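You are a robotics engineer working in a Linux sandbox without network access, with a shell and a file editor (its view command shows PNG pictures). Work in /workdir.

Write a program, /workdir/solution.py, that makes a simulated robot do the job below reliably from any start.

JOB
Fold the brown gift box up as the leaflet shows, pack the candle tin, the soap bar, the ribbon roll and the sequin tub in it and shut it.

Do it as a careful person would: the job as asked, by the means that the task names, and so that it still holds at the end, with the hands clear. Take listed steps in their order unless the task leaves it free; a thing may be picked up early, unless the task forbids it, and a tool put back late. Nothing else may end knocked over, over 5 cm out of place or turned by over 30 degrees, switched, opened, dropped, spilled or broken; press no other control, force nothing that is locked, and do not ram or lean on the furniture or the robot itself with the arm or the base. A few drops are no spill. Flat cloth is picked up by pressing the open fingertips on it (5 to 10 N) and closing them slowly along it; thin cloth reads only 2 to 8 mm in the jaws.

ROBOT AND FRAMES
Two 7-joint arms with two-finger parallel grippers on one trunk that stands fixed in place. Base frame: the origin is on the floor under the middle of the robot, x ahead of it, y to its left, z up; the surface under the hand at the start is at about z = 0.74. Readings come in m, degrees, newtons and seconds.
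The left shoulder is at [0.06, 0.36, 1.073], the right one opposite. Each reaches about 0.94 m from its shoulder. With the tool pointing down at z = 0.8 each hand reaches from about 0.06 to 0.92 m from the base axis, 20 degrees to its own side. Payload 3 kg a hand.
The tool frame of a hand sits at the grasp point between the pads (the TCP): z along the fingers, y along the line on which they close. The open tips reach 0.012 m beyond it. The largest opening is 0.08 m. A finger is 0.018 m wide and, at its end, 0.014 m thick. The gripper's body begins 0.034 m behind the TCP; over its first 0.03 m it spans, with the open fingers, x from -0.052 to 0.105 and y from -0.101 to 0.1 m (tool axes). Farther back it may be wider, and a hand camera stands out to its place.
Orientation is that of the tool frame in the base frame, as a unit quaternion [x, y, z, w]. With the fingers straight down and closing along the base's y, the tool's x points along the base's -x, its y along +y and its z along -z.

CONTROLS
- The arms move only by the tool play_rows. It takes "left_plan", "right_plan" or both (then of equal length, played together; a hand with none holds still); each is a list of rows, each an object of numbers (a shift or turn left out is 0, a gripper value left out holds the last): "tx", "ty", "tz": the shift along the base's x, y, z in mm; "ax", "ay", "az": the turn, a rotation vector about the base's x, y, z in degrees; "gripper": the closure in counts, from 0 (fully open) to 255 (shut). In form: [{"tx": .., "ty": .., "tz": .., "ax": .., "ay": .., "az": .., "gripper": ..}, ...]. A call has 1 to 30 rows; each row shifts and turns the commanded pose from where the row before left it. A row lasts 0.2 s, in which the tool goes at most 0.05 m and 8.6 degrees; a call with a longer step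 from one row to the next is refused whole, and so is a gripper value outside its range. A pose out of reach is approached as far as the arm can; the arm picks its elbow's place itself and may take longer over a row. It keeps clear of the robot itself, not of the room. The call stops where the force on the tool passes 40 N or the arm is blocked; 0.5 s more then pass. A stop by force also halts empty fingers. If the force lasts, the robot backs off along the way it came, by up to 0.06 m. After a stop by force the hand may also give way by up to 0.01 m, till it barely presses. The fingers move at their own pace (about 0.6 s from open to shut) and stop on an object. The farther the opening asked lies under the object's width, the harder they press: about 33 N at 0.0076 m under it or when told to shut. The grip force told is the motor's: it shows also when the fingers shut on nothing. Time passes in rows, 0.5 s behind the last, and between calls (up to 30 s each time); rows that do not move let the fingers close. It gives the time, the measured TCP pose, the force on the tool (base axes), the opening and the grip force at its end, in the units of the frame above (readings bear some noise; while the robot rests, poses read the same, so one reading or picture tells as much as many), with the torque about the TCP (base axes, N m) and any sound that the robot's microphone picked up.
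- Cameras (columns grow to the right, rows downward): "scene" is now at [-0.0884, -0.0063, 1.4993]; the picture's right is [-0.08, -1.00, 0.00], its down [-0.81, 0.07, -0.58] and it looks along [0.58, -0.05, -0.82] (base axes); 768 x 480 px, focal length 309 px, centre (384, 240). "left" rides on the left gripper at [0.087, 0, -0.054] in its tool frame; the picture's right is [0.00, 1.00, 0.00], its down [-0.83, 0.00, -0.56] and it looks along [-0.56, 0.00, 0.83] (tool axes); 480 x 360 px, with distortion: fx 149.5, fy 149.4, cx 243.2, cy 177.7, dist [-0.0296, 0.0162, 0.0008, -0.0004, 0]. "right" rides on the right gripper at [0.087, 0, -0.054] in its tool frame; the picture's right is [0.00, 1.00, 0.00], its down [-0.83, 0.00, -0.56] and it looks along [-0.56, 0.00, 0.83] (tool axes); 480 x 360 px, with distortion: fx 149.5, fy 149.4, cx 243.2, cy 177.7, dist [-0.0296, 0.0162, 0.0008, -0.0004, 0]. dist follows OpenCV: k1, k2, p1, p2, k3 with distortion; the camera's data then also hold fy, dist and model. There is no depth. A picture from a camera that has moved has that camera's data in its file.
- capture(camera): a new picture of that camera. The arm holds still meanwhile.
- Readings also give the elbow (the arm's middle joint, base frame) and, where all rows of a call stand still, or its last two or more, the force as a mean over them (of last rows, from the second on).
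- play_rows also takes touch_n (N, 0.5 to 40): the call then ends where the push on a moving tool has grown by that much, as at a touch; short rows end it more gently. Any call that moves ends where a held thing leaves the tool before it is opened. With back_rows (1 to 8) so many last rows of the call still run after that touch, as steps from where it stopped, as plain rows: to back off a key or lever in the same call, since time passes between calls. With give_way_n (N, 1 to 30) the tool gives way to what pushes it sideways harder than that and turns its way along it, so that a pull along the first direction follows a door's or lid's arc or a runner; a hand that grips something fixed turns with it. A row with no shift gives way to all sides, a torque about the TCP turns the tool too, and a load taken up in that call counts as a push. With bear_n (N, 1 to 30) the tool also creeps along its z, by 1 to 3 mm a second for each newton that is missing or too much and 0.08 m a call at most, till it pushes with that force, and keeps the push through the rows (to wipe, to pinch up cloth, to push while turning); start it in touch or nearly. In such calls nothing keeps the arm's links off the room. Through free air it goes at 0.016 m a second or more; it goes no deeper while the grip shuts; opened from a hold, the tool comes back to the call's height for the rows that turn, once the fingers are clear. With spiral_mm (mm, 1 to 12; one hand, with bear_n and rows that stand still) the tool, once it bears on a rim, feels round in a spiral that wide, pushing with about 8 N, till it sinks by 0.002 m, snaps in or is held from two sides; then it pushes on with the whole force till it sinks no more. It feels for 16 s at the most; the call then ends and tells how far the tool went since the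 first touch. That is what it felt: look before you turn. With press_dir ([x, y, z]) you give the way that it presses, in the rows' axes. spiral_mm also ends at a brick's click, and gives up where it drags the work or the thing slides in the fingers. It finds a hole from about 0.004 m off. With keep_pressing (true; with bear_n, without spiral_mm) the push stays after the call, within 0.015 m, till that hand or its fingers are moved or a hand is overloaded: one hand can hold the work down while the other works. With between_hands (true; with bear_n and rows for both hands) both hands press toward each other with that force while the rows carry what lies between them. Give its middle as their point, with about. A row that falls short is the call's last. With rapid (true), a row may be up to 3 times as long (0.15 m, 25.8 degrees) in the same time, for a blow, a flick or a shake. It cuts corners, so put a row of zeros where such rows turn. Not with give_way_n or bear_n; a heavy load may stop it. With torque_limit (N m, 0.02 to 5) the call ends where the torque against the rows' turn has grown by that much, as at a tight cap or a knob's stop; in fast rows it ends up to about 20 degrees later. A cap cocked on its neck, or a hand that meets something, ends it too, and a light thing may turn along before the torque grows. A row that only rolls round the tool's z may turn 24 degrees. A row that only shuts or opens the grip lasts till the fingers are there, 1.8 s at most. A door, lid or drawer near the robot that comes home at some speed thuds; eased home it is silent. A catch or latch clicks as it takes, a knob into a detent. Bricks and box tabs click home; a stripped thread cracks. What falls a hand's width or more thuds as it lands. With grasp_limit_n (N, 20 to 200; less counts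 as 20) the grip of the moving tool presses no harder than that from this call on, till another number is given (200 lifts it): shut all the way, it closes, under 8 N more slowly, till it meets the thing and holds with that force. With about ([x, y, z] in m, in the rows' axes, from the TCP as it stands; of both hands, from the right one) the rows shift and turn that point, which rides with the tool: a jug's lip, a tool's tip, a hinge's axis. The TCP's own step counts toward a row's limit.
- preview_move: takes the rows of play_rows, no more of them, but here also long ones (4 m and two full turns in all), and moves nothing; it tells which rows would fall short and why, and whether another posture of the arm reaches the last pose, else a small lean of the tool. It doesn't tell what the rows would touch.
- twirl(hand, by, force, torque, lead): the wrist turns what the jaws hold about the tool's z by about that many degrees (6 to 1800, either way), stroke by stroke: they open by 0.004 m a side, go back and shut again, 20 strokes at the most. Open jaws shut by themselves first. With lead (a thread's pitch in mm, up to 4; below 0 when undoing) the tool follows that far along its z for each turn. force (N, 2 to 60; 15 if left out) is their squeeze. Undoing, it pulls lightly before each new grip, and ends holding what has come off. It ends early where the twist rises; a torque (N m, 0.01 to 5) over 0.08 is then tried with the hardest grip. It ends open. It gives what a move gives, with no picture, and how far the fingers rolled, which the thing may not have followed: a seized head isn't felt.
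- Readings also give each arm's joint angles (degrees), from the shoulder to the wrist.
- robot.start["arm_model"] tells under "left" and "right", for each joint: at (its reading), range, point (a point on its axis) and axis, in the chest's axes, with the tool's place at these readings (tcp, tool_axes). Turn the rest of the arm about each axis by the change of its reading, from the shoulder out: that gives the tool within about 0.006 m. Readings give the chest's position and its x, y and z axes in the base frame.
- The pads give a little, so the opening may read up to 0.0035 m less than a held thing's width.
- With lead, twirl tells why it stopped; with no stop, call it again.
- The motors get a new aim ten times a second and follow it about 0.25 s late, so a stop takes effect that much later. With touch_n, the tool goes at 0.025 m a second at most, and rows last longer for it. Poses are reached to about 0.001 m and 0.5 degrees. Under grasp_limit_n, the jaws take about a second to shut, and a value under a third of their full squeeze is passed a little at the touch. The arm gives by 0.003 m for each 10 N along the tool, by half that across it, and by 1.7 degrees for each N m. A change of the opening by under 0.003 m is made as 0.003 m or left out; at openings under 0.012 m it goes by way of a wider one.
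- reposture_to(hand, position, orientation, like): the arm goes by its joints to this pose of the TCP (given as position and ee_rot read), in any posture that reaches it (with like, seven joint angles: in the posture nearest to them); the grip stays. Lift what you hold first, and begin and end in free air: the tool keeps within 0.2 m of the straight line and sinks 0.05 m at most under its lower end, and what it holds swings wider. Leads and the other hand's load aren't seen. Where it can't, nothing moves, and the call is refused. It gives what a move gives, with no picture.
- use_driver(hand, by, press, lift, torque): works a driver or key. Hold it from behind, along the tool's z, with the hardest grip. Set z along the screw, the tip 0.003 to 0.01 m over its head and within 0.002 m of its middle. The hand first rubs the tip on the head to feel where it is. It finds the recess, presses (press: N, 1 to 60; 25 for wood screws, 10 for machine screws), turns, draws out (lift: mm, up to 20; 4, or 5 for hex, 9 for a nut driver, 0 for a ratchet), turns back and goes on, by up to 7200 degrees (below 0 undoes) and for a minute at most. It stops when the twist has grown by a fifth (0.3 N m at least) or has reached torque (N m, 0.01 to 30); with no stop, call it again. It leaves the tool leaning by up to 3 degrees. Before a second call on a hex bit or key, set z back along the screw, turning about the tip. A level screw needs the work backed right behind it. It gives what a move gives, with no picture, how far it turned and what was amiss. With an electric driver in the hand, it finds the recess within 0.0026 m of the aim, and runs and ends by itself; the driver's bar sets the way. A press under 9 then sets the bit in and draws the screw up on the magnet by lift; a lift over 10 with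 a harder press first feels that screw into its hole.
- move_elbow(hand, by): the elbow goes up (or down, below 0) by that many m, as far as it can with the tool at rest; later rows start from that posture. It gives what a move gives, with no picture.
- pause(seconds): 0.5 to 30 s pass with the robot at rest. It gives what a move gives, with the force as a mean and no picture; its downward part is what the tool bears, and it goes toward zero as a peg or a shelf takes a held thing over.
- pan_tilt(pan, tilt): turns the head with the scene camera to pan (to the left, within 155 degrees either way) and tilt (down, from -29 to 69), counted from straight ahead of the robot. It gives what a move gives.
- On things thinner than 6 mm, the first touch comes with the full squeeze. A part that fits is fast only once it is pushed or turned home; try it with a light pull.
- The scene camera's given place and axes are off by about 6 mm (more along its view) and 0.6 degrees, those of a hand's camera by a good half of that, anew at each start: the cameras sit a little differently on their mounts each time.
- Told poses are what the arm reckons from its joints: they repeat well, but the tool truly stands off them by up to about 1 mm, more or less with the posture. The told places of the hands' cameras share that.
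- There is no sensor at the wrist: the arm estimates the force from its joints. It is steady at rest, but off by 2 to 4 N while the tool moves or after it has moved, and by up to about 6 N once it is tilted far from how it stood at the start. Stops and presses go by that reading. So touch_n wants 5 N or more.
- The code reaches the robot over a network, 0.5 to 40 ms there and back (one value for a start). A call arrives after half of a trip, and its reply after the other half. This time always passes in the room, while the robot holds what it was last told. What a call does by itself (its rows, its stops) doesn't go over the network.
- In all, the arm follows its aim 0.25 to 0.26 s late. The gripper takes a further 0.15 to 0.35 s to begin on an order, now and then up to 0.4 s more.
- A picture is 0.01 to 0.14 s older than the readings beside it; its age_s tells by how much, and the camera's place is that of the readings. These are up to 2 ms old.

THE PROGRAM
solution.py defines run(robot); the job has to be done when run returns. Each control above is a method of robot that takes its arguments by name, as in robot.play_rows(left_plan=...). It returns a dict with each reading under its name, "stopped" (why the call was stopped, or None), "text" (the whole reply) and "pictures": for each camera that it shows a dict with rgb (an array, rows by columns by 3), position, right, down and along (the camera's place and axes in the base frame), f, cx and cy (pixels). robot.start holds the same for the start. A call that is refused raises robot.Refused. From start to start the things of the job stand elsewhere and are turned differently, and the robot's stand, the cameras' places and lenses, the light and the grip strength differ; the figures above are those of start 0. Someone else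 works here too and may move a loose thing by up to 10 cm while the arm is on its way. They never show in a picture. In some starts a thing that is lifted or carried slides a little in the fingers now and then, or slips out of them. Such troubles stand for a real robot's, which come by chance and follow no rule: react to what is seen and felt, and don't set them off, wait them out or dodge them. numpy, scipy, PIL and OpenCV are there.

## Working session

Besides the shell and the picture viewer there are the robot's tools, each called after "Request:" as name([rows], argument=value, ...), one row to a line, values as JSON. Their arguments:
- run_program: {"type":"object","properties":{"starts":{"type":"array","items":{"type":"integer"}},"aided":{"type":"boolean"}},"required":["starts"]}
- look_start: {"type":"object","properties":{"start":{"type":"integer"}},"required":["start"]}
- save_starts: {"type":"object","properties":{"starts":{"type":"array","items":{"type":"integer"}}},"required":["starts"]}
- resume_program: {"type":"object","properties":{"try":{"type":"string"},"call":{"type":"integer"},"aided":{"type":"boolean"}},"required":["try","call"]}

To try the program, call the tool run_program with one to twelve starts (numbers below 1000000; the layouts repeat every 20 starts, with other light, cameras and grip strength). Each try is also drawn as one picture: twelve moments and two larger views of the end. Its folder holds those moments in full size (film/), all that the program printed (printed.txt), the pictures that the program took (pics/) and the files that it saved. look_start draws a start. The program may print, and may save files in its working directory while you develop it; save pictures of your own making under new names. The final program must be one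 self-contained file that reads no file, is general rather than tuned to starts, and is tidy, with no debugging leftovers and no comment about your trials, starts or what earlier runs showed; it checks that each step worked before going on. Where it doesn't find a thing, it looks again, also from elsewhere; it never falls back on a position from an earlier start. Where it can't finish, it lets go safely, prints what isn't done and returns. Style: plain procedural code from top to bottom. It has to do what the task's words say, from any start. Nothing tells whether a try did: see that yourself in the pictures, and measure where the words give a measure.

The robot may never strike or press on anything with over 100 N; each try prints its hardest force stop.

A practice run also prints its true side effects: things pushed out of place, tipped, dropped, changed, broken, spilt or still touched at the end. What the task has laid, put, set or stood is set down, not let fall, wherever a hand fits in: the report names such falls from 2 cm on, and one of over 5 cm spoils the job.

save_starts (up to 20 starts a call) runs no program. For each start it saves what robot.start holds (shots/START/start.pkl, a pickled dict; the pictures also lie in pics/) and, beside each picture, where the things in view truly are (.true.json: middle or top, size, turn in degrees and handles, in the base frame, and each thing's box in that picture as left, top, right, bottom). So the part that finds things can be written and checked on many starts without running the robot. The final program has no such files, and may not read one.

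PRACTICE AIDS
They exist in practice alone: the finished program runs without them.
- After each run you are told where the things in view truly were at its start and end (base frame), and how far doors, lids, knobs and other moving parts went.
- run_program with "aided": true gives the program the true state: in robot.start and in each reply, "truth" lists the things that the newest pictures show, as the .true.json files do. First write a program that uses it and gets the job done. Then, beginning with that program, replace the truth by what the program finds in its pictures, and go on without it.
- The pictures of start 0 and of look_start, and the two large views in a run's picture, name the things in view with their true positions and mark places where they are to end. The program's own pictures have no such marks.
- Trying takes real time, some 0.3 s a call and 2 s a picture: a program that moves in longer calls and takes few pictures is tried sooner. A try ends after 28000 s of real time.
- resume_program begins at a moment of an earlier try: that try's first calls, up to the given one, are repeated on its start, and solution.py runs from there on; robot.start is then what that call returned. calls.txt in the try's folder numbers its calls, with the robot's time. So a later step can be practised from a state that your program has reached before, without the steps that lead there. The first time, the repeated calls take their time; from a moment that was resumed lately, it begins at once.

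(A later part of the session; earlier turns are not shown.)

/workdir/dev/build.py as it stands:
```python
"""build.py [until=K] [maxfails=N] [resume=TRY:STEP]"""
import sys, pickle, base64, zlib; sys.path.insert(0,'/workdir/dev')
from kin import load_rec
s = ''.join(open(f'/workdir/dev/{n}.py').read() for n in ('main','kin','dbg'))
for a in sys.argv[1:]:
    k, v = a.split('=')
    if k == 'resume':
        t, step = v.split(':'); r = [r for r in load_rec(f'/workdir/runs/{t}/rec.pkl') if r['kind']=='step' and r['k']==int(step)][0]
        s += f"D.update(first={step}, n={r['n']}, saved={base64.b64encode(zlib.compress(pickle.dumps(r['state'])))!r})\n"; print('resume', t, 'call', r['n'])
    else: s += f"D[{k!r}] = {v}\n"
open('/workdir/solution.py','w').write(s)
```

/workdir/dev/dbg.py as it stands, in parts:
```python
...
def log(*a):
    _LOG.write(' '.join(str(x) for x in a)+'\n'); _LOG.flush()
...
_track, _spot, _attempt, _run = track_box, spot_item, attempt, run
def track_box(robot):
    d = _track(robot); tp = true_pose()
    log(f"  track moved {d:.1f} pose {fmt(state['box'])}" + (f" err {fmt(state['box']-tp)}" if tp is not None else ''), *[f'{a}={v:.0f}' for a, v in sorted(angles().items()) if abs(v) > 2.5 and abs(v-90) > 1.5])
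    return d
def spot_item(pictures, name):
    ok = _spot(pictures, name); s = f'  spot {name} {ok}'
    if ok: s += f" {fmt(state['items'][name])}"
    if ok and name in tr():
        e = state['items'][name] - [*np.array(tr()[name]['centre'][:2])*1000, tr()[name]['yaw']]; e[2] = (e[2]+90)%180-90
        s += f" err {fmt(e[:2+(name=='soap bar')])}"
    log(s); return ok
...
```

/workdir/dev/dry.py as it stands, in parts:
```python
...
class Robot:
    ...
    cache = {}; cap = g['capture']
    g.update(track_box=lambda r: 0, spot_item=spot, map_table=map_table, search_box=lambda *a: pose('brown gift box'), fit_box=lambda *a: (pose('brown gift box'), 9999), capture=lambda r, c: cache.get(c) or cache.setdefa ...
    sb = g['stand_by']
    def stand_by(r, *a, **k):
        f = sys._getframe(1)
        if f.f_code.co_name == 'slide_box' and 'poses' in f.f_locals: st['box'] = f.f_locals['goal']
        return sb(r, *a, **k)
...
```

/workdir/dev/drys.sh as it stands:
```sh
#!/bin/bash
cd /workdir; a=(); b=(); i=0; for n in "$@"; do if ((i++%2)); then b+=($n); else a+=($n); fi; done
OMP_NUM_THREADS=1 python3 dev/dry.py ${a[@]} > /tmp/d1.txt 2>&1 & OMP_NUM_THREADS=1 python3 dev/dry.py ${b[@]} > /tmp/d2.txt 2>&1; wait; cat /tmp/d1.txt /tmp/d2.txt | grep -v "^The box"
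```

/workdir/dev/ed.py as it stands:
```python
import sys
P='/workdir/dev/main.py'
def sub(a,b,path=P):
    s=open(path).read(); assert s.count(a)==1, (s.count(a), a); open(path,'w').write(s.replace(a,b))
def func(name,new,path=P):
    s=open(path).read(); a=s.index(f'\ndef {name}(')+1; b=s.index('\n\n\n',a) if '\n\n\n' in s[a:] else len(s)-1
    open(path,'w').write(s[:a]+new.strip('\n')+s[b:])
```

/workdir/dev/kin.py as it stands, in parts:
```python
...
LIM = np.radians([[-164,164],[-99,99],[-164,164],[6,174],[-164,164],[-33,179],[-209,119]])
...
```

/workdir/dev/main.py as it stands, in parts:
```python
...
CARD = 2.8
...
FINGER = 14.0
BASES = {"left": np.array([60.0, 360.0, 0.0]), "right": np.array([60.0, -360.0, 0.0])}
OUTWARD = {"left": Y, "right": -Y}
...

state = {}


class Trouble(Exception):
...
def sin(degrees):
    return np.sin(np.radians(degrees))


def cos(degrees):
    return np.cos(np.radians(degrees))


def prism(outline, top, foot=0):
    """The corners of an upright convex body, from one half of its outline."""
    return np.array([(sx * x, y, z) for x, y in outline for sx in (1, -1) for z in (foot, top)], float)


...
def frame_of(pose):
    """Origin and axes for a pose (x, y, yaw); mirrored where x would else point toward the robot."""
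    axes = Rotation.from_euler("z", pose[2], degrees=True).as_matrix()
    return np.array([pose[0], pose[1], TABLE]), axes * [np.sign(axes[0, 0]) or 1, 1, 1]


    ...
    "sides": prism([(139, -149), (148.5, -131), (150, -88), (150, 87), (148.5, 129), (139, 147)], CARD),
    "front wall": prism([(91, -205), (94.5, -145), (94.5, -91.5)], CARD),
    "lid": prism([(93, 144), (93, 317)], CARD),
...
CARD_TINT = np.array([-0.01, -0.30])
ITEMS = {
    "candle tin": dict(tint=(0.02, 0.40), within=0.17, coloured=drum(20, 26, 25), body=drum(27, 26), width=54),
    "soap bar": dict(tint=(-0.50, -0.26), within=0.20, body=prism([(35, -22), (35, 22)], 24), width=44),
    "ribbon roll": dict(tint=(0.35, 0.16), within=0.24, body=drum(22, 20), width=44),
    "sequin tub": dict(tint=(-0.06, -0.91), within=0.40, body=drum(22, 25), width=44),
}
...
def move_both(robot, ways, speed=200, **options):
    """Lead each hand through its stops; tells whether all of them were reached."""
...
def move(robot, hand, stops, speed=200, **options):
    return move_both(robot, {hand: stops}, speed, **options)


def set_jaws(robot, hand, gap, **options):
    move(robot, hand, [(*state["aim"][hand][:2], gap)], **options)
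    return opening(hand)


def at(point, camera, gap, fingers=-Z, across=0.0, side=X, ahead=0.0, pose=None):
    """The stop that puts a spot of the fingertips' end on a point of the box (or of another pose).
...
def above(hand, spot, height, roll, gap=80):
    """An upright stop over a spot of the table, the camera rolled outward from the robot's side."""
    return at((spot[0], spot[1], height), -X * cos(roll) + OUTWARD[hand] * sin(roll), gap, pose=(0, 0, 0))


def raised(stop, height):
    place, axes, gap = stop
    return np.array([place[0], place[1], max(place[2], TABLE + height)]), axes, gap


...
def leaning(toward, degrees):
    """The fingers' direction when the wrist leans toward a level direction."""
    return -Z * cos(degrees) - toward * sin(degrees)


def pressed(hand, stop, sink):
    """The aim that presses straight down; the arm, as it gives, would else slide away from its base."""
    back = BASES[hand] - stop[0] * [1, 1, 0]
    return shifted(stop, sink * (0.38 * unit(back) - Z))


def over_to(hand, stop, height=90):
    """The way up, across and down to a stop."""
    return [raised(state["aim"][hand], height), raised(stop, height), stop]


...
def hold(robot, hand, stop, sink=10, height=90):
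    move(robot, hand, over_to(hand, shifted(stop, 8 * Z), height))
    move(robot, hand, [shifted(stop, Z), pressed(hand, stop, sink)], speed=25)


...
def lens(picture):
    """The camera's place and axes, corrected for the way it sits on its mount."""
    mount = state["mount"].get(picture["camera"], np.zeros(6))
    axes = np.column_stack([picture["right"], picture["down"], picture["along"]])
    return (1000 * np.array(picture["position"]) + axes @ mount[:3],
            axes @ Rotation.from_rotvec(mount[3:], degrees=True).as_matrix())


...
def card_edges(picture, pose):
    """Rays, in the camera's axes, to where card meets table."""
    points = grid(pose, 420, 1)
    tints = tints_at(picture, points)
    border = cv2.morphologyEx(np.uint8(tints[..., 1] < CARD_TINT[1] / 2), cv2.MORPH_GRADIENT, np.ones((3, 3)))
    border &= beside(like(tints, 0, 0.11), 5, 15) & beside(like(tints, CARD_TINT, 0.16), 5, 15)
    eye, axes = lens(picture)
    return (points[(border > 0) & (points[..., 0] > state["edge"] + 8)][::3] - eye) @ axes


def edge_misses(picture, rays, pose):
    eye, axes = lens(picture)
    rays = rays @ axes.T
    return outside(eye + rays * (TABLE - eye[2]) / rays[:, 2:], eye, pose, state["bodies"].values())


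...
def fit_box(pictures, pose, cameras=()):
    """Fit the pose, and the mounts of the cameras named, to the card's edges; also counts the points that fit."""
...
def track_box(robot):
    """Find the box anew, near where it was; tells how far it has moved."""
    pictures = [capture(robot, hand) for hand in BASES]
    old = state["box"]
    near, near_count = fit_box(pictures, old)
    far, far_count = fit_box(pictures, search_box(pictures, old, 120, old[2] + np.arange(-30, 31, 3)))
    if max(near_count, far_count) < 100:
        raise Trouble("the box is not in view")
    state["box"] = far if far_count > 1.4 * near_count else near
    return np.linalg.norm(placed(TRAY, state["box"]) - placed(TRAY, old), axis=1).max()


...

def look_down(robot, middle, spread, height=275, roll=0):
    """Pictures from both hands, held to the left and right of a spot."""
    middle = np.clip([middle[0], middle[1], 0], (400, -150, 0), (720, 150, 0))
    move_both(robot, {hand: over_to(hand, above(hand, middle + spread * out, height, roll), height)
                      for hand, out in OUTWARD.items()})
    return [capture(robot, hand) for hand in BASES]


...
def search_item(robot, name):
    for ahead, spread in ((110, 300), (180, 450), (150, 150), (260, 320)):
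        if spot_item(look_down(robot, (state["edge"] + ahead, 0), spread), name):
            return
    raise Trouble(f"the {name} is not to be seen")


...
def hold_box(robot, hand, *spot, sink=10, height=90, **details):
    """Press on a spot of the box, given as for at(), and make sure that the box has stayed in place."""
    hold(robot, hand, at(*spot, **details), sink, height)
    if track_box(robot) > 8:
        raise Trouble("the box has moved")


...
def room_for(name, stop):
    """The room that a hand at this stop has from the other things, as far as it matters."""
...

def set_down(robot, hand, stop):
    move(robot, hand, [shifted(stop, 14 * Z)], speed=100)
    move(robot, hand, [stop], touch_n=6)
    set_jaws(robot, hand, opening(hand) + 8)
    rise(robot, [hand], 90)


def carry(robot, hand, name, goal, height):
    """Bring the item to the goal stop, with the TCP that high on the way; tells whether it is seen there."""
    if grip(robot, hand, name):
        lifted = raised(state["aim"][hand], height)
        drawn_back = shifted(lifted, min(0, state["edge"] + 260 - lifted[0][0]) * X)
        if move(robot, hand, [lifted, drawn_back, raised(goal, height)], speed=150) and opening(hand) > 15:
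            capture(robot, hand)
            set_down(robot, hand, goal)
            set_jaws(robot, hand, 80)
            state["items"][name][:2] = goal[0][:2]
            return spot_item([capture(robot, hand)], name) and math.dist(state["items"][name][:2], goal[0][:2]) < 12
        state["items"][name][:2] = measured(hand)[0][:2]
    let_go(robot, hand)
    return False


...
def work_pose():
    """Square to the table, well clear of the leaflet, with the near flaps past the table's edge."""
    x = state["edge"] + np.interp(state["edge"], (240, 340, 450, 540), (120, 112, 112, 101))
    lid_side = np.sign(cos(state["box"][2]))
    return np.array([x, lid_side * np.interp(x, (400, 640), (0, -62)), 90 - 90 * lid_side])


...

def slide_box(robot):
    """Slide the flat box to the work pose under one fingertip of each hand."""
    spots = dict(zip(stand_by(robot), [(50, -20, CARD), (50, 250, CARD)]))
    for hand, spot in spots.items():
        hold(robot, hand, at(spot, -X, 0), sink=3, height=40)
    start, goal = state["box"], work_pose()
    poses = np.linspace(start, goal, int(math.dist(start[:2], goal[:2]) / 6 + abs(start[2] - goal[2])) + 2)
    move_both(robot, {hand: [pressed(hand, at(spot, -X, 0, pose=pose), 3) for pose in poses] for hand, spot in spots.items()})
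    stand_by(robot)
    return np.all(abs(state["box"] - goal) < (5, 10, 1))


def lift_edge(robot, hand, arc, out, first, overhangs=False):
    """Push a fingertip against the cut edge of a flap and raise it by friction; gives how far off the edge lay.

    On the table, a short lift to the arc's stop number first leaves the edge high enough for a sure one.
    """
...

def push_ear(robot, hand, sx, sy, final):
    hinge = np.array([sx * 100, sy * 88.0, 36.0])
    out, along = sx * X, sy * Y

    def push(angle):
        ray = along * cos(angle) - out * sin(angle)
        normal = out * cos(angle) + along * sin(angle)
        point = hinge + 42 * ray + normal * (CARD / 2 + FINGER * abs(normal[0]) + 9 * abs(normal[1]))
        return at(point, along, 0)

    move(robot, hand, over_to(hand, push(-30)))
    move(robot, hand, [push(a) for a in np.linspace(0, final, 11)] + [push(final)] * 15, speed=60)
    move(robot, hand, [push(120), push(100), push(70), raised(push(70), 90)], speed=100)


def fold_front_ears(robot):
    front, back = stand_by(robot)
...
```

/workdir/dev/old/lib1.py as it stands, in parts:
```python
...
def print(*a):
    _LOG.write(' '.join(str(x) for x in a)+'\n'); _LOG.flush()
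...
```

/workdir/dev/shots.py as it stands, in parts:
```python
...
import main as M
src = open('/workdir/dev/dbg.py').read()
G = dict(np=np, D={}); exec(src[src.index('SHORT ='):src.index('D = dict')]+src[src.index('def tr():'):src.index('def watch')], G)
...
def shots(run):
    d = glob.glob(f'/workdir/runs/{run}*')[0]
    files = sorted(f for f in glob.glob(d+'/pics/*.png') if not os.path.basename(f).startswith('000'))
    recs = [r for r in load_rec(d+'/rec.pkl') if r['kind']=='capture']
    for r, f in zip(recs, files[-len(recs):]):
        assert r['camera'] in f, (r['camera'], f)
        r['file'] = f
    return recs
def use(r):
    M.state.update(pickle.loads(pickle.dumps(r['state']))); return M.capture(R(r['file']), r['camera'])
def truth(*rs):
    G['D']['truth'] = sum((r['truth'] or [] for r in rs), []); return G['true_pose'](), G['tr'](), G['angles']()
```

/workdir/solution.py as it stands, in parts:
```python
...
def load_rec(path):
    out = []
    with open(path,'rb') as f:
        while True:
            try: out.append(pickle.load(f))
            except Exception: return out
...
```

View /tmp/o.png

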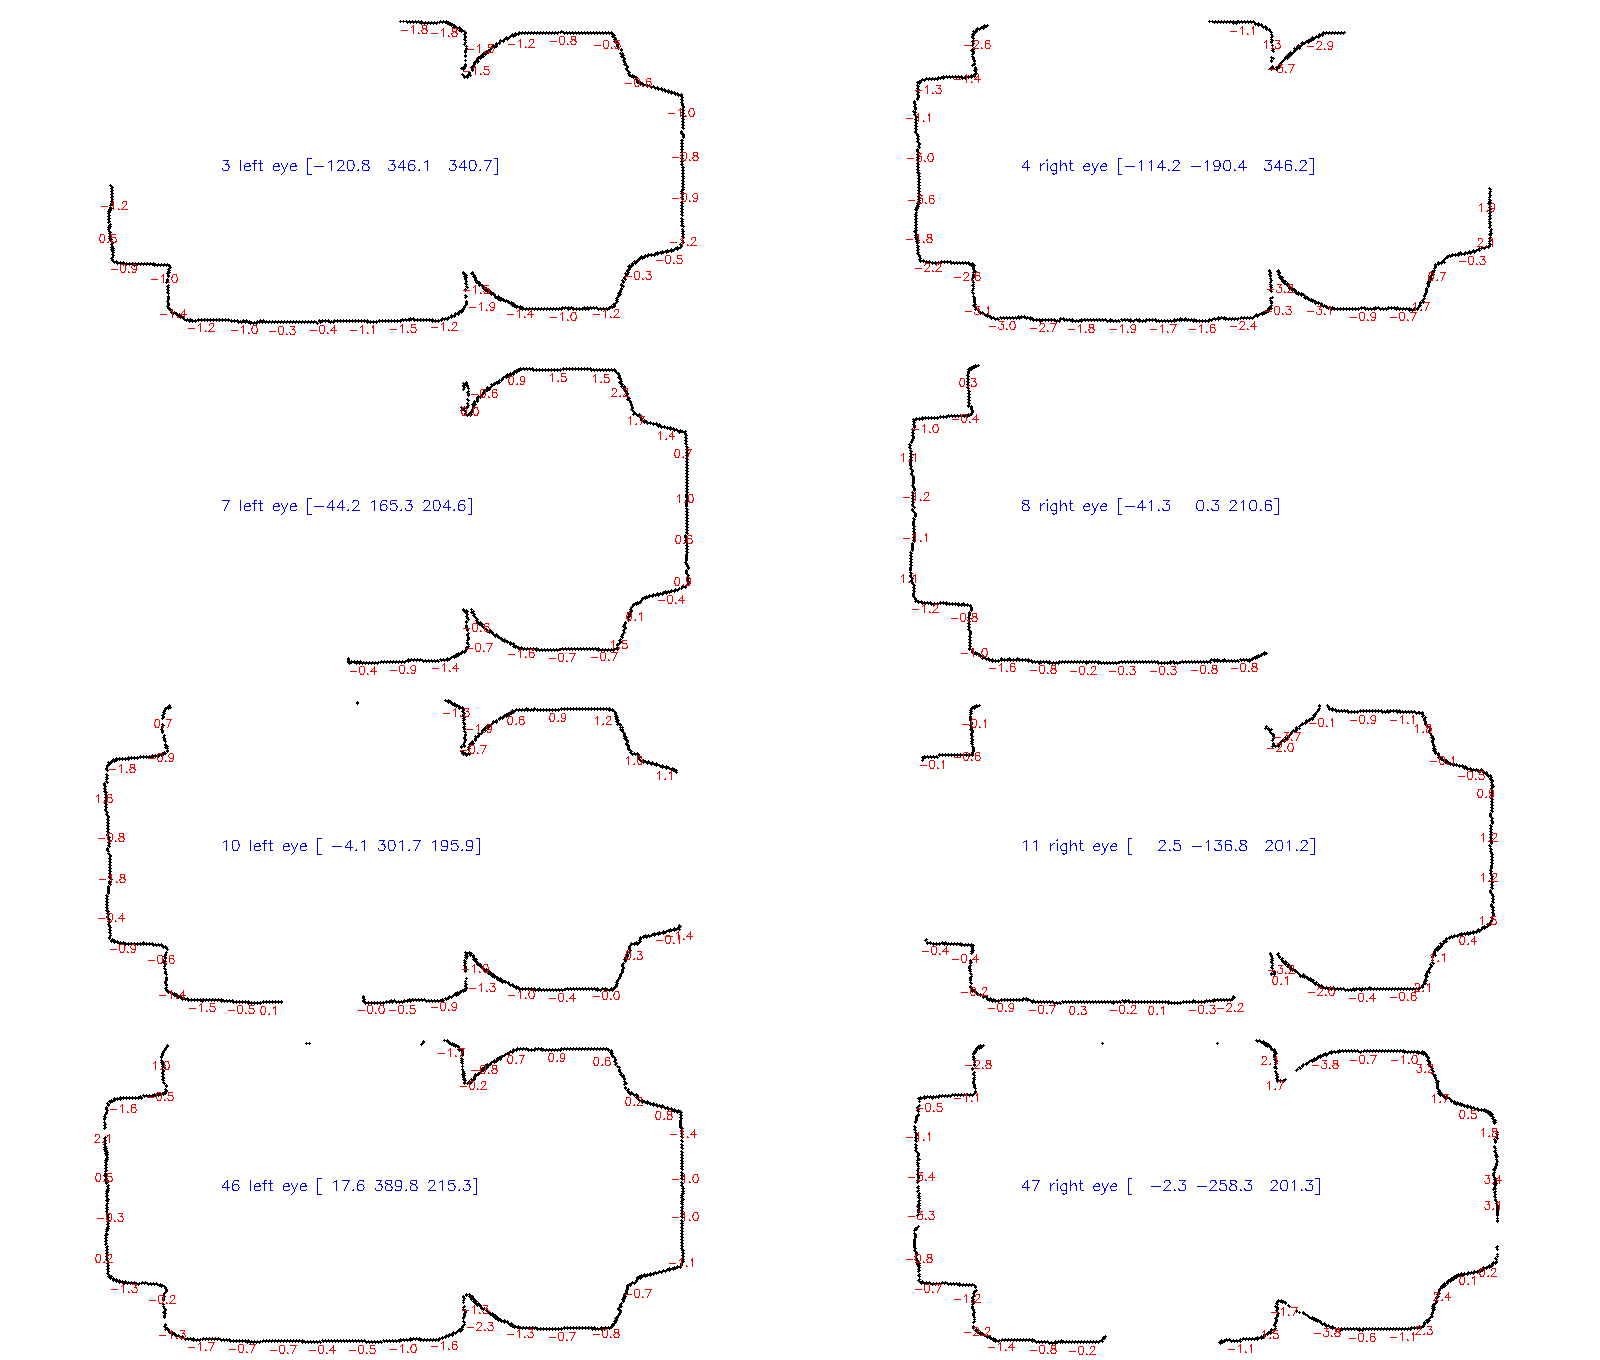

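```bash
cd /workdir && cat > /tmp/t3.py <<'E'
from shots import *
import cv2
from scipy.optimize import least_squares
S = shots('043')
sel = [r for r in S if r['camera']!='scene' and ('look_down' in r['where'] or r['n'] in (46,47))]
tp = truth(*sel)[0]; print(tp)
P = [use(r) for r in sel]; m0 = dict(M.state['mount'])
E = [(p, M.card_edges(p,tp)) for p in P]; E = [(p, r[abs(M.edge_misses(p,r,tp))<5]) for p,r in E]
def pts(p, rays):
    eye, axes = M.lens(p); w = rays@axes.T; q = eye+w*(M.TABLE-eye[2])/w[:,2:]; o,F = M.frame_of(tp); return (q-o)@F
b = pts(*E[7]); k = b[:,1]<-195
for x in range(-92,92,4):
    kk = k&(b[:,0]>=x)&(b[:,0]<x+4); print(x, round(np.mean(b[kk,1]),1), end='; ')
print()
def fit(E, bias=True, fixed=False):
    def f(v):
        M.state['mount'].update(left=v[3:9], right=v[9:15]); pose = tp if fixed else v[:3]
        return np.concatenate([(M.edge_misses(p,r,pose)-v[15]*bias)*250/np.linalg.norm(r,axis=1)-v[16]*bias for p,r in E]+[v[3:]/10, (v[:3]-tp)/20])
    s = least_squares(f, np.r_[tp, m0['left'], m0['right'],0,0], loss='cauchy', f_scale=1, xtol=1e-5)
    print(s.x[:3]-tp, s.x[3:9], s.x[9:15], s.x[15:], 'med', np.median(abs(s.fun)).round(2))
    for p in P[6:]: print('   ', M.fit_box([p], tp)[0]-tp, end='')
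    print()
fit(E[:6],False); fit(E[:6]); fit(E,False); fit(E); fit(E,True,True)
M.state['bodies']['front wall'] = M.prism([(91, -203), (94.5, -145), (94.5, -91.5)], M.CARD)
fit(E[:6],False); fit(E[:6]); fit(E,False); fit(E); fit(E,True,True)
E
dev/py /tmp/t3.py
```

```text
[542.4 -86.4  -0.9]
-92 -199.3; -88 -200.4; -84 -201.6; -80 -201.8; -76 -202.3; -72 -203.4; -68 -204.1; -64 -204.7; -60 -204.5; -56 -204.3; -52 -204.2; -48 -204.3; -44 -204.2; -40 -203.2; -36 -201.9; -32 -201.5; -28 -202.1; -24 -201.4; -20 -201.8; -16 -201.5; -12 -201.5; -8 -202.1; -4 -201.4; 0 -201.3; 4 -201.6; 8 -201.2; 12 -201.1; 16 -201.7; 20 -201.7; 24 -202.1; 28 nan; 32 nan; 36 -202.9; 40 -205.3; 44 -204.3; 48 -205.2; 52 -205.1; 56 -204.7; 60 -204.2; 64 -204.3; 68 -203.6; 72 -202.1; 76 -201.4; 80 -201.2; 84 -200.9; 88 -200.0; 
[-0.6  0.9  0. ] [-2.2 -1.5 -1.7  0.  -0.2 -0.1] [ 2.6  1.6 -4.9  0.5 -0.5 -0.3] [0. 0.] med 0.63
    [-0.7 -0.7  0.1]    [-0.1  3.4 -0. ]
[-0.6  0.9  0. ] [-2.9 -2.3 -0.3 -0.  -0.1  0. ] [ 3.3  1.  -3.3  0.5 -0.5 -0.4] [ 0.3 -1.3] med 0.47
    [-2.5 -0.8 -0.2]    [-1.9  2.4  0.2]
[-0.7  0.7  0.1] [-2.3 -2.  -2.1  0.  -0.2 -0.2] [ 2.8  1.4 -5.3  0.6 -0.5 -0.3] [0. 0.] med 0.64
    [-0.6 -0.3  0.1]    [-0.3  2.6  0. ]
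[-0.7  0.9  0.1] [-2.8 -2.7 -0.1 -0.  -0.2 -0. ] [ 3.1  0.8 -3.2  0.5 -0.5 -0.4] [-0.3 -1. ] med 0.48
    [-2.4 -0.5 -0.2]    [-2.1  2.4  0.2]
[0. 0. 0.] [-2.2 -2.3  0.2 -0.1 -0.2 -0.1] [ 3.   1.3 -3.4  0.6 -0.6 -0.3] [-0.3 -1. ] med 0.55
    [-2.1 -1.3 -0.2]    [-1.3  3.   0.2]
[-0.8  0.6 -0. ] [-2.4 -1.4 -1.6  0.  -0.1 -0.1] [ 3.   0.8 -5.   0.5 -0.5 -0.3] [0. 0.] med 0.64
    [-0.9 -0.8  0. ]    [-0.4  1.8 -0.1]
[-0.9  0.7 -0. ] [-3.1 -2.  -0.3  0.  -0.1  0. ] [ 3.8  0.2 -3.6  0.5 -0.6 -0.4] [ 0.5 -1.4] med 0.48
    [-2.7 -0.8 -0.3]    [-1.9  0.8  0.1]
[-0.8  0.4  0. ] [-2.5 -1.8 -2.1  0.  -0.1 -0.1] [ 3.   1.  -5.3  0.5 -0.5 -0.3] [0. 0.] med 0.65
    [-0.8 -0.4  0.1]    [-0.6  1.4 -0. ]
[-0.8  0.6  0. ] [-3.  -2.2 -0.4  0.  -0.1  0. ] [ 3.5  0.7 -3.3  0.5 -0.5 -0.4] [ 0.3 -1.3] med 0.48
    [-2.5 -0.6 -0.2]    [-2.3  1.1  0.2]
[0. 0. 0.] [-2.5 -1.9  0.   0.  -0.2 -0.1] [ 3.2  1.1 -3.5  0.6 -0.6 -0.3] [-0.  -1.1] med 0.55
    [-2.  -1.2 -0.2]    [-1.5  1.1  0.2]
numpy/_core/fromnumeric.py:3860: RuntimeWarning: Mean of empty slice.
  return _methods._mean(a, axis=axis, dtype=dtype,
numpy/_core/_methods.py:144: RuntimeWarning: invalid value encountered in scalar divide
  ret = ret.dtype.type(ret / rcount)
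```

```bash
cd /workdir && dev/py - <<'E'
from ed import *
sub("prism([(91, -205), ","prism([(91, -203.2), ")
sub("tints[..., 1] < CARD_TINT[1] / 2)","tints[..., 1] < CARD_TINT[1] * TH[0])")
sub("state = {}\n","state = {}\nTH = [0.5]\n")
E
ls runs/041*; cat > /tmp/t4.py <<'E'
from shots import *
import cv2
from scipy.optimize import least_squares
S = shots('043')
sel = [r for r in S if r['camera']!='scene' and ('look_down' in r['where'] or r['n'] in (46,47))]
tp = truth(*sel)[0]; print(tp)
P = [use(r) for r in sel]; m0 = dict(M.state['mount'])
def fit(E, bias=True, fixed=False):
    def f(v):
        M.state['mount'].update(left=v[3:9], right=v[9:15]); pose = tp if fixed else v[:3]
        return np.concatenate([(M.edge_misses(p,r,pose))*250/np.linalg.norm(r,axis=1)-v[15+(p['camera']=='right')]*bias for p,r in E]+[v[3:]/10, (v[:3]-tp)/20])
    s = least_squares(f, np.r_[tp, m0['left'], m0['right'],0,0], loss='cauchy', f_scale=1, xtol=1e-5)
    print(s.x[:3]-tp, s.x[3:9], s.x[9:15], s.x[15:], 'med', np.median(abs(s.fun)).round(2), len(s.fun), end='')
    for p in P[6:]: print('   ', M.fit_box([p], tp)[0]-tp, end='')
    print()
for th in (0.5,0.4,0.33,0.28):
    M.TH[0] = th
    E = [(p, M.card_edges(p,tp)) for p in P]; E = [(p, r[abs(M.edge_misses(p,r,tp))<5]) for p,r in E]
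    print(th); fit(E[:6],False); fit(E[:6])
E
dev/py /tmp/t4.py
```

```text
runs/041_start0:
calls.txt
film
film.png
log.txt
pics
printed.txt
rec.pkl
shots.pkl
solution.py

runs/041_start10:
calls.txt
film
film.png
log.txt
pics
printed.txt
rec.pkl
shots.pkl
solution.py

runs/041_start14:
calls.txt
film
film.png
log.txt
pics
printed.txt
rec.pkl
shots.pkl
solution.py

runs/041_start15:
calls.txt
film
film.png
log.txt
pics
printed.txt
rec.pkl
shots.pkl
solution.py

runs/041_start2:
calls.txt
film
film.png
log.txt
pics
printed.txt
rec.pkl
shots.pkl
solution.py

runs/041_start7:
calls.txt
film
film.png
log.txt
pics
printed.txt
rec.pkl
shots.pkl
solution.py
[542.4 -86.4  -0.9]
0.5
[-0.6  0.9  0. ] [-2.2 -1.5 -1.7  0.  -0.2 -0.1] [ 2.6  1.6 -4.9  0.5 -0.5 -0.3] [0. 0.] med 0.63 5030    [-0.7 -0.7  0.1]    [-0.1  3.4 -0. ]
[-0.6  0.9  0. ] [-2.8 -2.4 -0.3 -0.  -0.2 -0. ] [ 3.2  0.9 -3.2  0.5 -0.5 -0.4] [-1.1 -1.2] med 0.47 5030    [-2.4 -0.7 -0.2]    [-1.9  2.5  0.2]
0.4
[-0.6  0.9  0. ] [-2.4 -1.9 -1.1  0.  -0.2 -0.1] [ 2.7  1.2 -4.1  0.6 -0.5 -0.4] [0. 0.] med 0.55 5063    [-0.8 -0.2  0.1]    [-0.4  2.7  0. ]
[-0.6  0.9  0.1] [-2.8 -2.3 -0.3  0.  -0.2 -0. ] [ 3.2  0.8 -3.   0.5 -0.5 -0.4] [-0.6 -0.8] med 0.48 5063    [-1.5  0.1 -0.1]    [-1.1  2.1  0.1]
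0.33
[-0.7  0.9  0. ] [-2.5 -2.1 -0.6  0.1 -0.2 -0.1] [ 2.9  0.8 -3.7  0.6 -0.5 -0.4] [0. 0.] med 0.5 5068    [-0.8  0.4  0.1]    [-0.6  1.9  0. ]
[-0.7  0.9  0. ] [-2.6 -2.3 -0.3  0.1 -0.2 -0. ] [ 3.2  0.6 -3.   0.6 -0.5 -0.4] [-0.2 -0.5] med 0.46 5068    [-1.1  0.4  0. ]    [-0.9  1.8  0.1]
0.28
[-0.6  1.   0. ] [-2.5 -2.2 -0.1  0.1 -0.2 -0. ] [ 3.1  0.7 -3.3  0.6 -0.5 -0.4] [0. 0.] med 0.49 4954    [-0.9  0.5  0.1]    [-0.7  1.5  0. ]
[-0.6  0.9  0. ] [-2.5 -2.2 -0.2  0.1 -0.2 -0. ] [ 3.2  0.7 -3.1  0.6 -0.5 -0.4] [ 0.1 -0.2] med 0.49 4954    [-0.8  0.6  0.1]    [-0.8  1.5  0. ]
```

```bash
cd /workdir && cat > /tmp/t5.py <<'E'
from shots import *
for n in (0,2,7,10,14,15):
    S = load_rec(f'/workdir/runs/041_start{n}/shots.pkl'); S = S[0] if len(S)==1 else S
    if n==0: print(type(S), len(S), [ (type(s), len(s)) for s in S][:3], S[0] .keys() if hasattr(S[0],'keys') else [type(x) for x in S[0]])
    break
E
dev/py /tmp/t5.py; grep -n "shots" -B12 -A6 runs/041_start0/solution.py | tail -40
```

```text
<class 'list'> 7 [(<class 'dict'>, 5), (<class 'dict'>, 5), (<class 'dict'>, 5)] dict_keys(['stopped', 'text', 'taken', 'truth', 'pictures'])
570-    move(robot, hand, [straddle(94)] * 15); rep('dwell', hand)
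571-    for a in (88, 80):
572-        move(robot, hand, [straddle(a, 5)], speed=40); rep(f'up {a}', hand)
573-    move(robot, hand, [raised(straddle(80, 15), 170)])
574-    snap(robot, hand, helper)
575-    for _ in range(3):
576-        state['reading'] = robot.pause(seconds=10); note(state['reading']); rep('wait'); log(angles())
577-def main(robot):
578-    begin(robot); frame_from_truth()
579-    o, F = state['frame']; log('true', true_pose())
580-    state['frame'] = o + 80*F[:,1], np.eye(3)
581-    sides = {'left': 1, 'right': -1}
582:    shots = []
583-    for x, y, z, roll in ((-30, 270, 260, 0), (0, 160, 140, -60), (0, 130, 130, 90)):
584-        move_both(robot, {h: [at((x, s*y, z), -X*cos(roll) + s*Y*sin(roll), 80)] for h, s in sides.items()}); rep(f'view {roll}')
585-        for h in ('left','right','scene')[:3 if roll == 0 else 2]:
586:            shots.append(robot.capture(camera=h)); note(shots[-1])
587:    pickle.dump(shots, open('shots.pkl','wb'))
588-    for h in sides:
589-        log(state['reading'][h+'_joint angles'], measured(h)[0])
590-        state['reading'] = robot.move_elbow(hand=h, by=0.3); note(state['reading']); rep('elbow')
591-        log(state['reading'][h+'_joint angles'], measured(h)[0])
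592-
593-def run(robot):
```

```bash
cd /workdir && cat > /tmp/t5.py <<'E'
from shots import *
class Q:
    def __init__(s, r): s.r = r
    def capture(s, camera): return s.r
EDGE = {0:238,2:338,7:538,10:338,14:488,15:342}
for n in map(int, sys.argv[1:]):
    S = load_rec(f'/workdir/runs/041_start{n}/shots.pkl')[0]
    tp = truth(*S)[0]
    for th in (0.5,0.33):
        M.TH[0] = th; M.state.update(edge=EDGE[n], pink={}, mount={}, bodies=dict(M.PANELS))
        P = [M.capture(Q(s), list(s['pictures'])[0]) for s in S if 'scene' not in s['pictures']]
        pose, c = M.fit_box(P, tp+[3,3,1], ['left','right'])
        print(n, th, pose-tp, c, M.state['mount'], *[M.fit_box([p], tp)[0]-tp for p in P[4:]])
E
(OMP_NUM_THREADS=1 dev/py /tmp/t5.py 0 2 7 > /tmp/a.txt & OMP_NUM_THREADS=1 dev/py /tmp/t5.py 10 14 15 > /tmp/b.txt; wait); cat /tmp/a.txt /tmp/b.txt | sed 's/array//g'
```

```text
0 0.5 [ 0.5  0.1 -0.1] 4844 {'left': ([ 1.3,  0.7,  2.9,  0.1,  0. , -0.3]), 'right': ([ 0.2,  1.3,  2.3,  0.1, -0.2,  0. ])} [ 0.9 -1.  -0. ] [ 0.6  0.6 -0.2]
0 0.33 [ 0.4  0.2 -0.1] 5200 {'left': ([ 0.5, -0.2,  4.1,  0.1,  0.1, -0.3]), 'right': ([ 0.6,  0.8,  3.5,  0.1, -0.2, -0. ])} [ 0.6 -0.5 -0.1] [ 0.5  0.5 -0.1]
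2 0.5 [ 0.8  0.6 -0.3] 3881 {'left': ([ 1.1,  1.8, -3.5, -0.5,  0.2, -0.1]), 'right': ([ 2.3,  0.4,  1.2, -0.2, -0.1,  0. ])} [1.1 0.2 0. ] [ 1.7  1.6 -0.3]
2 0.33 [ 0.5  0.6 -0.1] 4340 {'left': ([ 0.5,  2. , -2. , -0.3,  0.2, -0.2]), 'right': ([ 2.5, -0.1,  2.6, -0.1,  0. , -0.1])} [ 0.6  0.6 -0. ] [ 0.5  0.4 -0.1]
7 0.5 [ 0.2 -0.6 -0.2] 4605 {'left': ([ 4. ,  1.6, -5.1,  0. , -0.2,  0.1]), 'right': ([ 1.5,  0.4,  5.4,  0.1, -0.2,  0.2])} [ 0.4 -0.4 -0.2] [ 0.5 -0.  -0.2]
7 0.33 [ 0.3 -0.2 -0.1] 4974 {'left': ([ 3.3,  1.5, -3.9,  0.2, -0.1,  0.2]), 'right': ([ 1.6, -0.6,  6.3,  0.1, -0.1,  0.1])} [ 0.3 -0.1 -0.1] [ 0.3 -0.2 -0.1]
10 0.5 [ 0.7 -1.4  0.4] 5076 {'left': ([ 3.1,  0.7, -8.1,  0.1, -0.1, -0.2]), 'right': ([ 4.3,  0.1,  0.9, -0.1,  0.1, -0.1])} [ 0.6 -1.7  0.3] [ 1.1 -1.4  0.3]
10 0.33 [ 0.9 -1.7  0.2] 5382 {'left': ([ 2.5, -0.8, -6.7,  0.1, -0.1, -0.2]), 'right': ([ 4.7,  0.1,  2. , -0. ,  0. , -0.1])} [ 0.4 -1.3  0.2] [ 1.  -1.6  0.2]
14 0.5 [-0.6 -0.6  0.1] 4295 {'left': ([-3.2,  0.9, -1.3,  0.1, -0. , -0.1]), 'right': ([-2.7, -1.6,  0.9, -0.2,  0.6,  0.1])} [-0.2 -0.7  0.2] [-0.6 -0.7  0.1]
14 0.33 [-0.9 -0.6 -0. ] 4484 {'left': ([-3.4,  0.5, -0.1,  0.2, -0.1, -0. ]), 'right': ([-2.3, -2. ,  1.8, -0.2,  0.6,  0.1])} [-1.  -0.1  0.1] [-0.8 -1.  -0. ]
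15 0.5 [0.1 0.2 0.1] 5444 {'left': ([-2.1, -1.4, -6.3,  0.1, -0.1, -0.1]), 'right': ([ 0.2,  0.7, -2.7, -0.3,  0.1, -0. ])} [0.4 0.3 0.1] [0.3 0.1 0. ]
15 0.33 [-0.   0.2 -0. ] 5889 {'left': ([-2.4, -1.7, -4.8,  0.2, -0.2, -0. ]), 'right': ([ 0.9,  0.6, -1.3, -0.2, -0. , -0. ])} [ 0.1  0.2 -0. ] [ 0.  -0.1 -0. ]
```

```bash
cd /workdir && dev/py - <<'E'
from ed import *
sub("CARD_TINT[1] * TH[0])","CARD_TINT[1] / 3)")
sub("TH = [0.5]\n","")
E
dev/py - <<'E'
from shots import *
import cv2
S = [r for r in shots('043') if 'carry' in r['where'] or 'grip' in r['where']]
ims = [cv2.imread(r['file']) for r in S]
print([(r['n'], r['where']) for r in S])
cv2.imwrite('/tmp/o.png', cv2.resize(np.vstack([np.hstack(ims[:4]), np.hstack(ims[4:8])]), None, fx=0.75, fy=0.75, interpolation=cv2.INTER_AREA))
E
```

```text
[(13, 'grip/capture'), (15, 'grip/capture'), (19, 'carry/capture'), (25, 'carry/capture'), (27, 'grip/capture'), (29, 'grip/capture'), (33, 'carry/capture'), (39, 'carry/capture')]
```

View /tmp/o.png

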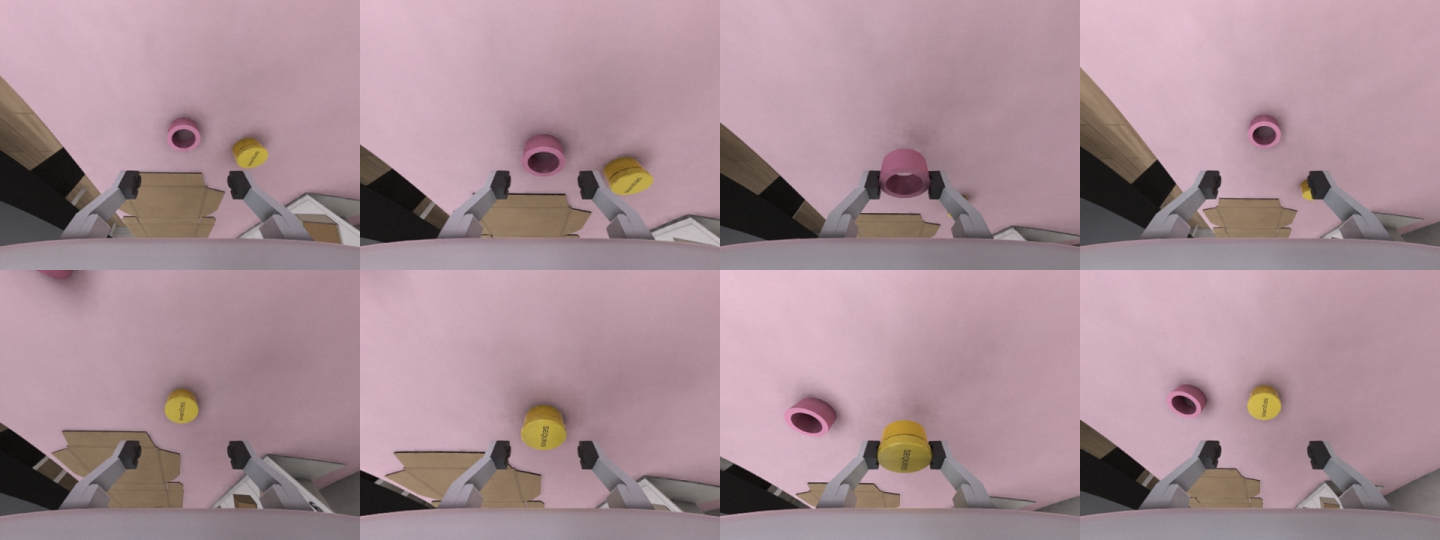

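```bash
cd /workdir && dev/py - <<'E'
from ed import *
func('grip','''
def is_under(robot, hand, name, within):
    """Find the item anew, from elsewhere if need be; tells whether it lies under the hand."""
    if not spot_item([capture(robot, hand)], name):
        search_item(robot, name)
        return False
    return math.dist(state["items"][name][:2], state["aim"][hand][0][:2]) < within


def grip(robot, hand, name):
    """Settle over the item by the hand's camera and take it; tells whether it is in the jaws."""
    width = ITEMS[name]["width"]

    def over_item(height):
        pose = state["items"][name]
        rolls = [(45 - OUTWARD[hand][1] * pose[2]) % 180 - 45] if name == "soap bar" else (90, 60, 120, 30, 0, -30)
        return max((above(hand, pose, height, roll, width + 18) for roll in rolls), key=lambda stop: room_for(name, stop))

    for _ in range(5):
        move(robot, hand, over_to(hand, (*over_item(75)[:2], 80), 130))
        if (is_under(robot, hand, name, 8) and move(robot, hand, [over_item(75), over_item(32)], speed=120)
                and is_under(robot, hand, name, 5)):
            return (move(robot, hand, [over_item(32), over_item(8.5)], touch_n=8)
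                    and abs(set_jaws(robot, hand, 0, grasp_limit_n=20) - width) < 6)
    return False
''')
sub('''            capture(robot, hand)
            set_down''','''            set_down''')
sub('''            return spot_item([capture(robot, hand)], name) and math.dist(state["items"][name][:2], goal[0][:2]) < 12
''','''            return is_under(robot, hand, name, 12)
''')
sub('''def track_box(robot):
    """Find the box anew, near where it was; tells how far it has moved."""
    pictures = [capture(robot, hand) for hand in BASES]''','''def track_box(robot, hands):
    """Find the box anew, near where it was; tells how far it has moved."""
    pictures = [capture(robot, hand) for hand in hands]''')
sub('''    track_box(robot)
    return front, back''','''    track_box(robot, BASES)
    return front, back''')
sub("    if track_box(robot) > 8:","    if track_box(robot, BASES.keys() - {hand}) > 6:")
sub("def track_box(robot):\n    d = _track(robot)","def track_box(robot, hands):\n    d = _track(robot, hands)",'/workdir/dev/dbg.py')
sub("track_box=lambda r: 0","track_box=lambda r, h: 0",'/workdir/dev/dry.py')
func('slide_box','''
def slide_box(robot):
    """Slide the flat box to the work pose under one fingertip of each hand; it lags a little at each go."""
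    spots = dict(zip(stand_by(robot), [(50, -20, CARD), (50, 250, CARD)]))
    for _ in range(3):
        for hand, spot in spots.items():
            hold(robot, hand, at(spot, -X, 0), sink=3, height=40)
        start, goal = state["box"], work_pose()
        poses = np.linspace(start, goal, int(math.dist(start[:2], goal[:2]) / 6 + abs(start[2] - goal[2])) + 2)
        move_both(robot, {hand: [pressed(hand, at(spot, -X, 0, pose=pose), 3) for pose in poses]
                          for hand, spot in spots.items()})
        stand_by(robot)
        if np.all(abs(state["box"] - goal) < (5, 10, 1)):
            return True
    return False
''')
func('push_ear','''
def push_ear(robot, hand, sx, sy, final):
    """Push an ear round, low down: a push near its top would tip the side in and jam the ear on the card below."""
    hinge = np.array([sx * 100, sy * 88.0, 20.0])
    out, along = sx * X, sy * Y

    def push(angle):
        ray = along * cos(angle) - out * sin(angle)
        normal = out * cos(angle) + along * sin(angle)
        point = hinge + 42 * ray + normal * (CARD / 2 + FINGER * abs(normal[0]) + 9 * abs(normal[1]))
        return at(point, along, 0, leaning(out, 14 * cos(angle)))

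    move(robot, hand, over_to(hand, push(-30)))
    move(robot, hand, [push(a) for a in np.linspace(0, final, 11)] + [push(final)] * 15, speed=60)
    move(robot, hand, [push(120), push(100), push(70), raised(push(70), 90)], speed=100)
''')
E
dev/drys.sh 8 7 | grep -v "LIM [3-8] .4"; python3 dev/build.py resume=043_start8:8
```

```text
#### start 8 edge 394 t 605 calls 388
   12 fold_far_wing | CLR 12 5.7 6.4 | 232 crease/lift_edge
   14 raise_back_wall | CLR 23 8.18 8.18 | 277 stand_by/rise
#### start 7 edge 538 t 609 calls 388
   12 fold_far_wing | CLR 13 5.7 6.4 | 233 crease/lift_edge
   13 fold_flap | CLR 24 5.8 6.4 | 273 crease/pinch
   14 raise_back_wall | CLR 23 5.8 6.4 | 277 stand_by/rise
resume 043_start8 call 139
```

```bash
cd /workdir && python3 dev/build.py; cat > dev/last.sh <<'E'
#!/bin/bash
# last.sh [from step] [start]: compact log of the newest run
r=$(ls /workdir/runs | tail -1 | cut -d_ -f1); d=$(ls -d /workdir/runs/${r}_start${2:-*} | tail -1); echo $d
sed -n "/^== ${1:-0} /,\$p" $d/log.txt | awk '/stand_by|\/rise|let_go/ && !/CLR|LIM|IKERR|box\[|[a-zA-Z][a-vx-z]=|[a-zA-Z]w=|\]\// {next} {print}' | sed -E 's/^([0-9]+) [a-z_]+\//\1 /; s/the commanded pose.*//'
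E
```

```text
(no output)
```

Request:
run_program(starts=[8], aided=true)

```text
start 8: the program ran to its end; ended at 216 s after 142 calls; force stops 1, the hardest at 46 N; side effects: none; picture: runs/044_start8/film.png
truly, at the start (base frame, m): brown gift box middle [0.542, -0.087, 0.741], turned -1.0 degrees; candle tin middle [0.615, -0.406, 0.753], turned -20.0 degrees; brown gift box inside top [0.542, -0.085, 0.743], turned -1.0 degrees; soap bar middle [0.544, -0.508, 0.752], turned -123.0 degrees; ribbon roll middle [0.587, 0.372, 0.75], turned 12.0 degrees; sequin tub middle [0.688, 0.34, 0.752], turned -95.0 degrees; brown gift box lid flap middle [0.548, 0.253, 0.741], turned to 0.0 degrees (shut 90.0, open 0.0); brown gift box lid middle [0.546, 0.144, 0.741], turned to 0.0 degrees (shut 90.0, open 0.0); brown gift box inner wall middle [0.54, -0.264, 0.741], turned to -0.0 degrees (shut 90.0, open 0.0); brown gift box left lid wing middle [0.433, 0.15, 0.741], turned to 0.0 degrees (shut 90.0, open 0.0); brown gift box wall top middle [0.54, -0.235, 0.741], turned to -0.0 degrees (shut 90.0, open 0.0); brown gift box front wall middle [0.541, -0.205, 0.741], turned to -0.0 degrees (shut 90.0, open 0.0); brown gift box right lid wing middle [0.659, 0.146, 0.741], turned to 0.0 degrees (shut 90.0, open 0.0); brown gift box back wall middle [0.544, 0.031, 0.741], turned to -0.0 degrees (shut 90.0, open 0.0); brown gift box left front ear middle [0.418, -0.202, 0.741], turned to -0.0 degrees (shut 90.0, open 0.0); brown gift box right front ear middle [0.664, -0.206, 0.741], turned to -0.0 degrees (shut 90.0, open 0.0)
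truly, at the end (base frame, m): brown gift box middle [0.469, 0.004, 0.741], turned -7.0 degrees; candle tin middle [0.615, -0.406, 0.753], turned -20.0 degrees; brown gift box inside top [0.469, 0.005, 0.743], turned -7.0 degrees; soap bar middle [0.544, -0.508, 0.752], turned -123.0 degrees; ribbon roll middle [0.585, 0.485, 0.75], turned 13.0 degrees; sequin tub middle [0.693, 0.484, 0.752], turned -95.0 degrees; brown gift box right front ear middle [0.546, -0.123, 0.769], turned to 18.1 degrees (shut 90.0, open 0.0); brown gift box back wall middle [0.483, 0.121, 0.741], turned to -0.0 degrees (shut 90.0, open 0.0); brown gift box right back ear middle [0.584, 0.108, 0.768], turned to -1.1 degrees (shut 90.0, open 0.0); brown gift box left back ear middle [0.381, 0.133, 0.767], turned to -3.9 degrees (shut 90.0, open 0.0); brown gift box lid middle [0.497, 0.233, 0.741], turned to 0.0 degrees (shut 90.0, open 0.0); brown gift box right side middle [0.569, -0.009, 0.768], turned to 80.1 degrees (shut 90.0, open 0.0); brown gift box wall top middle [0.45, -0.143, 0.742], turned to -0.2 degrees (shut 90.0, open 0.0); brown gift box front wall middle [0.454, -0.114, 0.742], turned to 0.2 degrees (shut 90.0, open 0.0); brown gift box inner wall middle [0.447, -0.172, 0.742], turned to 1.2 degrees (shut 90.0, open 0.0); brown gift box left side middle [0.368, 0.016, 0.768], turned to 80.1 degrees (shut 90.0, open 0.0)
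truly, parts that move: brown gift box lid flap turns from 90 (shut) to 0 (open) degrees: 0 at the start, 0 to 0 on the way, 0 at the end; brown gift box lid turns from 90 (shut) to 0 (open) degrees: 0 at the start, 0 to 0 on the way, 0 at the end; brown gift box inner wall turns from 90 (shut) to 0 (open) degrees: -0 at the start, -0 to 1.3 on the way, 1.2 at the end; brown gift box left lid wing turns from 90 (shut) to 0 (open) degrees: 0 at the start, 0 to 0 on the way, 0 at the end; brown gift box wall top turns from 90 (shut) to 0 (open) degrees: -0 at the start, -0.2 to -0 on the way, -0.2 at the end; brown gift box front wall turns from 90 (shut) to 0 (open) degrees: -0 at the start, -0 to 0.2 on the way, 0.2 at the end; brown gift box right lid wing turns from 90 (shut) to 0 (open) degrees: 0 at the start, 0 to 0.1 on the way, 0.1 at the end; brown gift box back wall turns from 90 (shut) to 0 (open) degrees: -0 at the start, -0 to -0 on the way, -0 at the end
```

```bash
cd /workdir && dev/last.sh 8
```

```text
/workdir/runs/044_start8
== 8 fold_front_ears
  track moved 2.4 pose [497.6 -28.0 -0.4] err [-0.8 1.0 0.1] Lfe=-4 Ls=80
131 hold t=205 l [-0.5 144.3 23.0] F[-1.6 1.9 1.4] w=80.0
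132 hold t=206 l [-0.3 144.3 14.4] F[-0.1 2.6 22.0] w=80.0
  track moved 1.1 pose [497.8 -28.9 -0.4] err [-0.4 0.1 -0.0] Lbe=-4 Lfe=-4
134 push_ear t=209 r [139.4 -115.2 32.2] F[-1.0 -0.6 -1.0] w=0.0
135 push_ear t=212 r [65.0 -114.0 39.1] F[0.7 -0.4 0.3] w=0.0 Rfe=25 Rs=85 box[-26.8 31.3 -5.9]
  !! ['stopped in row 14 (right hand): the force on the tool passed its limit at 46 N (the readings are from after the stop); 
== TROUBLE a hand met something
137 rise t=214 l [-2.9 152.3 129.3] F[-0.6 -0.2 -0.9] w=80.0 Rfe=22
138 set_jaws t=215 r [65.9 -114.7 39.0] F[0.3 -1.8 0.8] w=9.9 Rfe=25
139 rise t=216 r [65.6 -114.8 130.2] F[1.0 -0.8 0.3] w=9.9 Rfe=18 Rs=80 box[-29.2 32.9 -6.6]
== end {'Rfe': 18.1, 'bw': -0.0, 'Rbe': -1.1, 'Lbe': -3.9, 'lid': 0.0, 'Rs': 80.1, 'top': -0.2, 'fw': 0.2, 'in': 1.2, 'Ls': 80.1}
```

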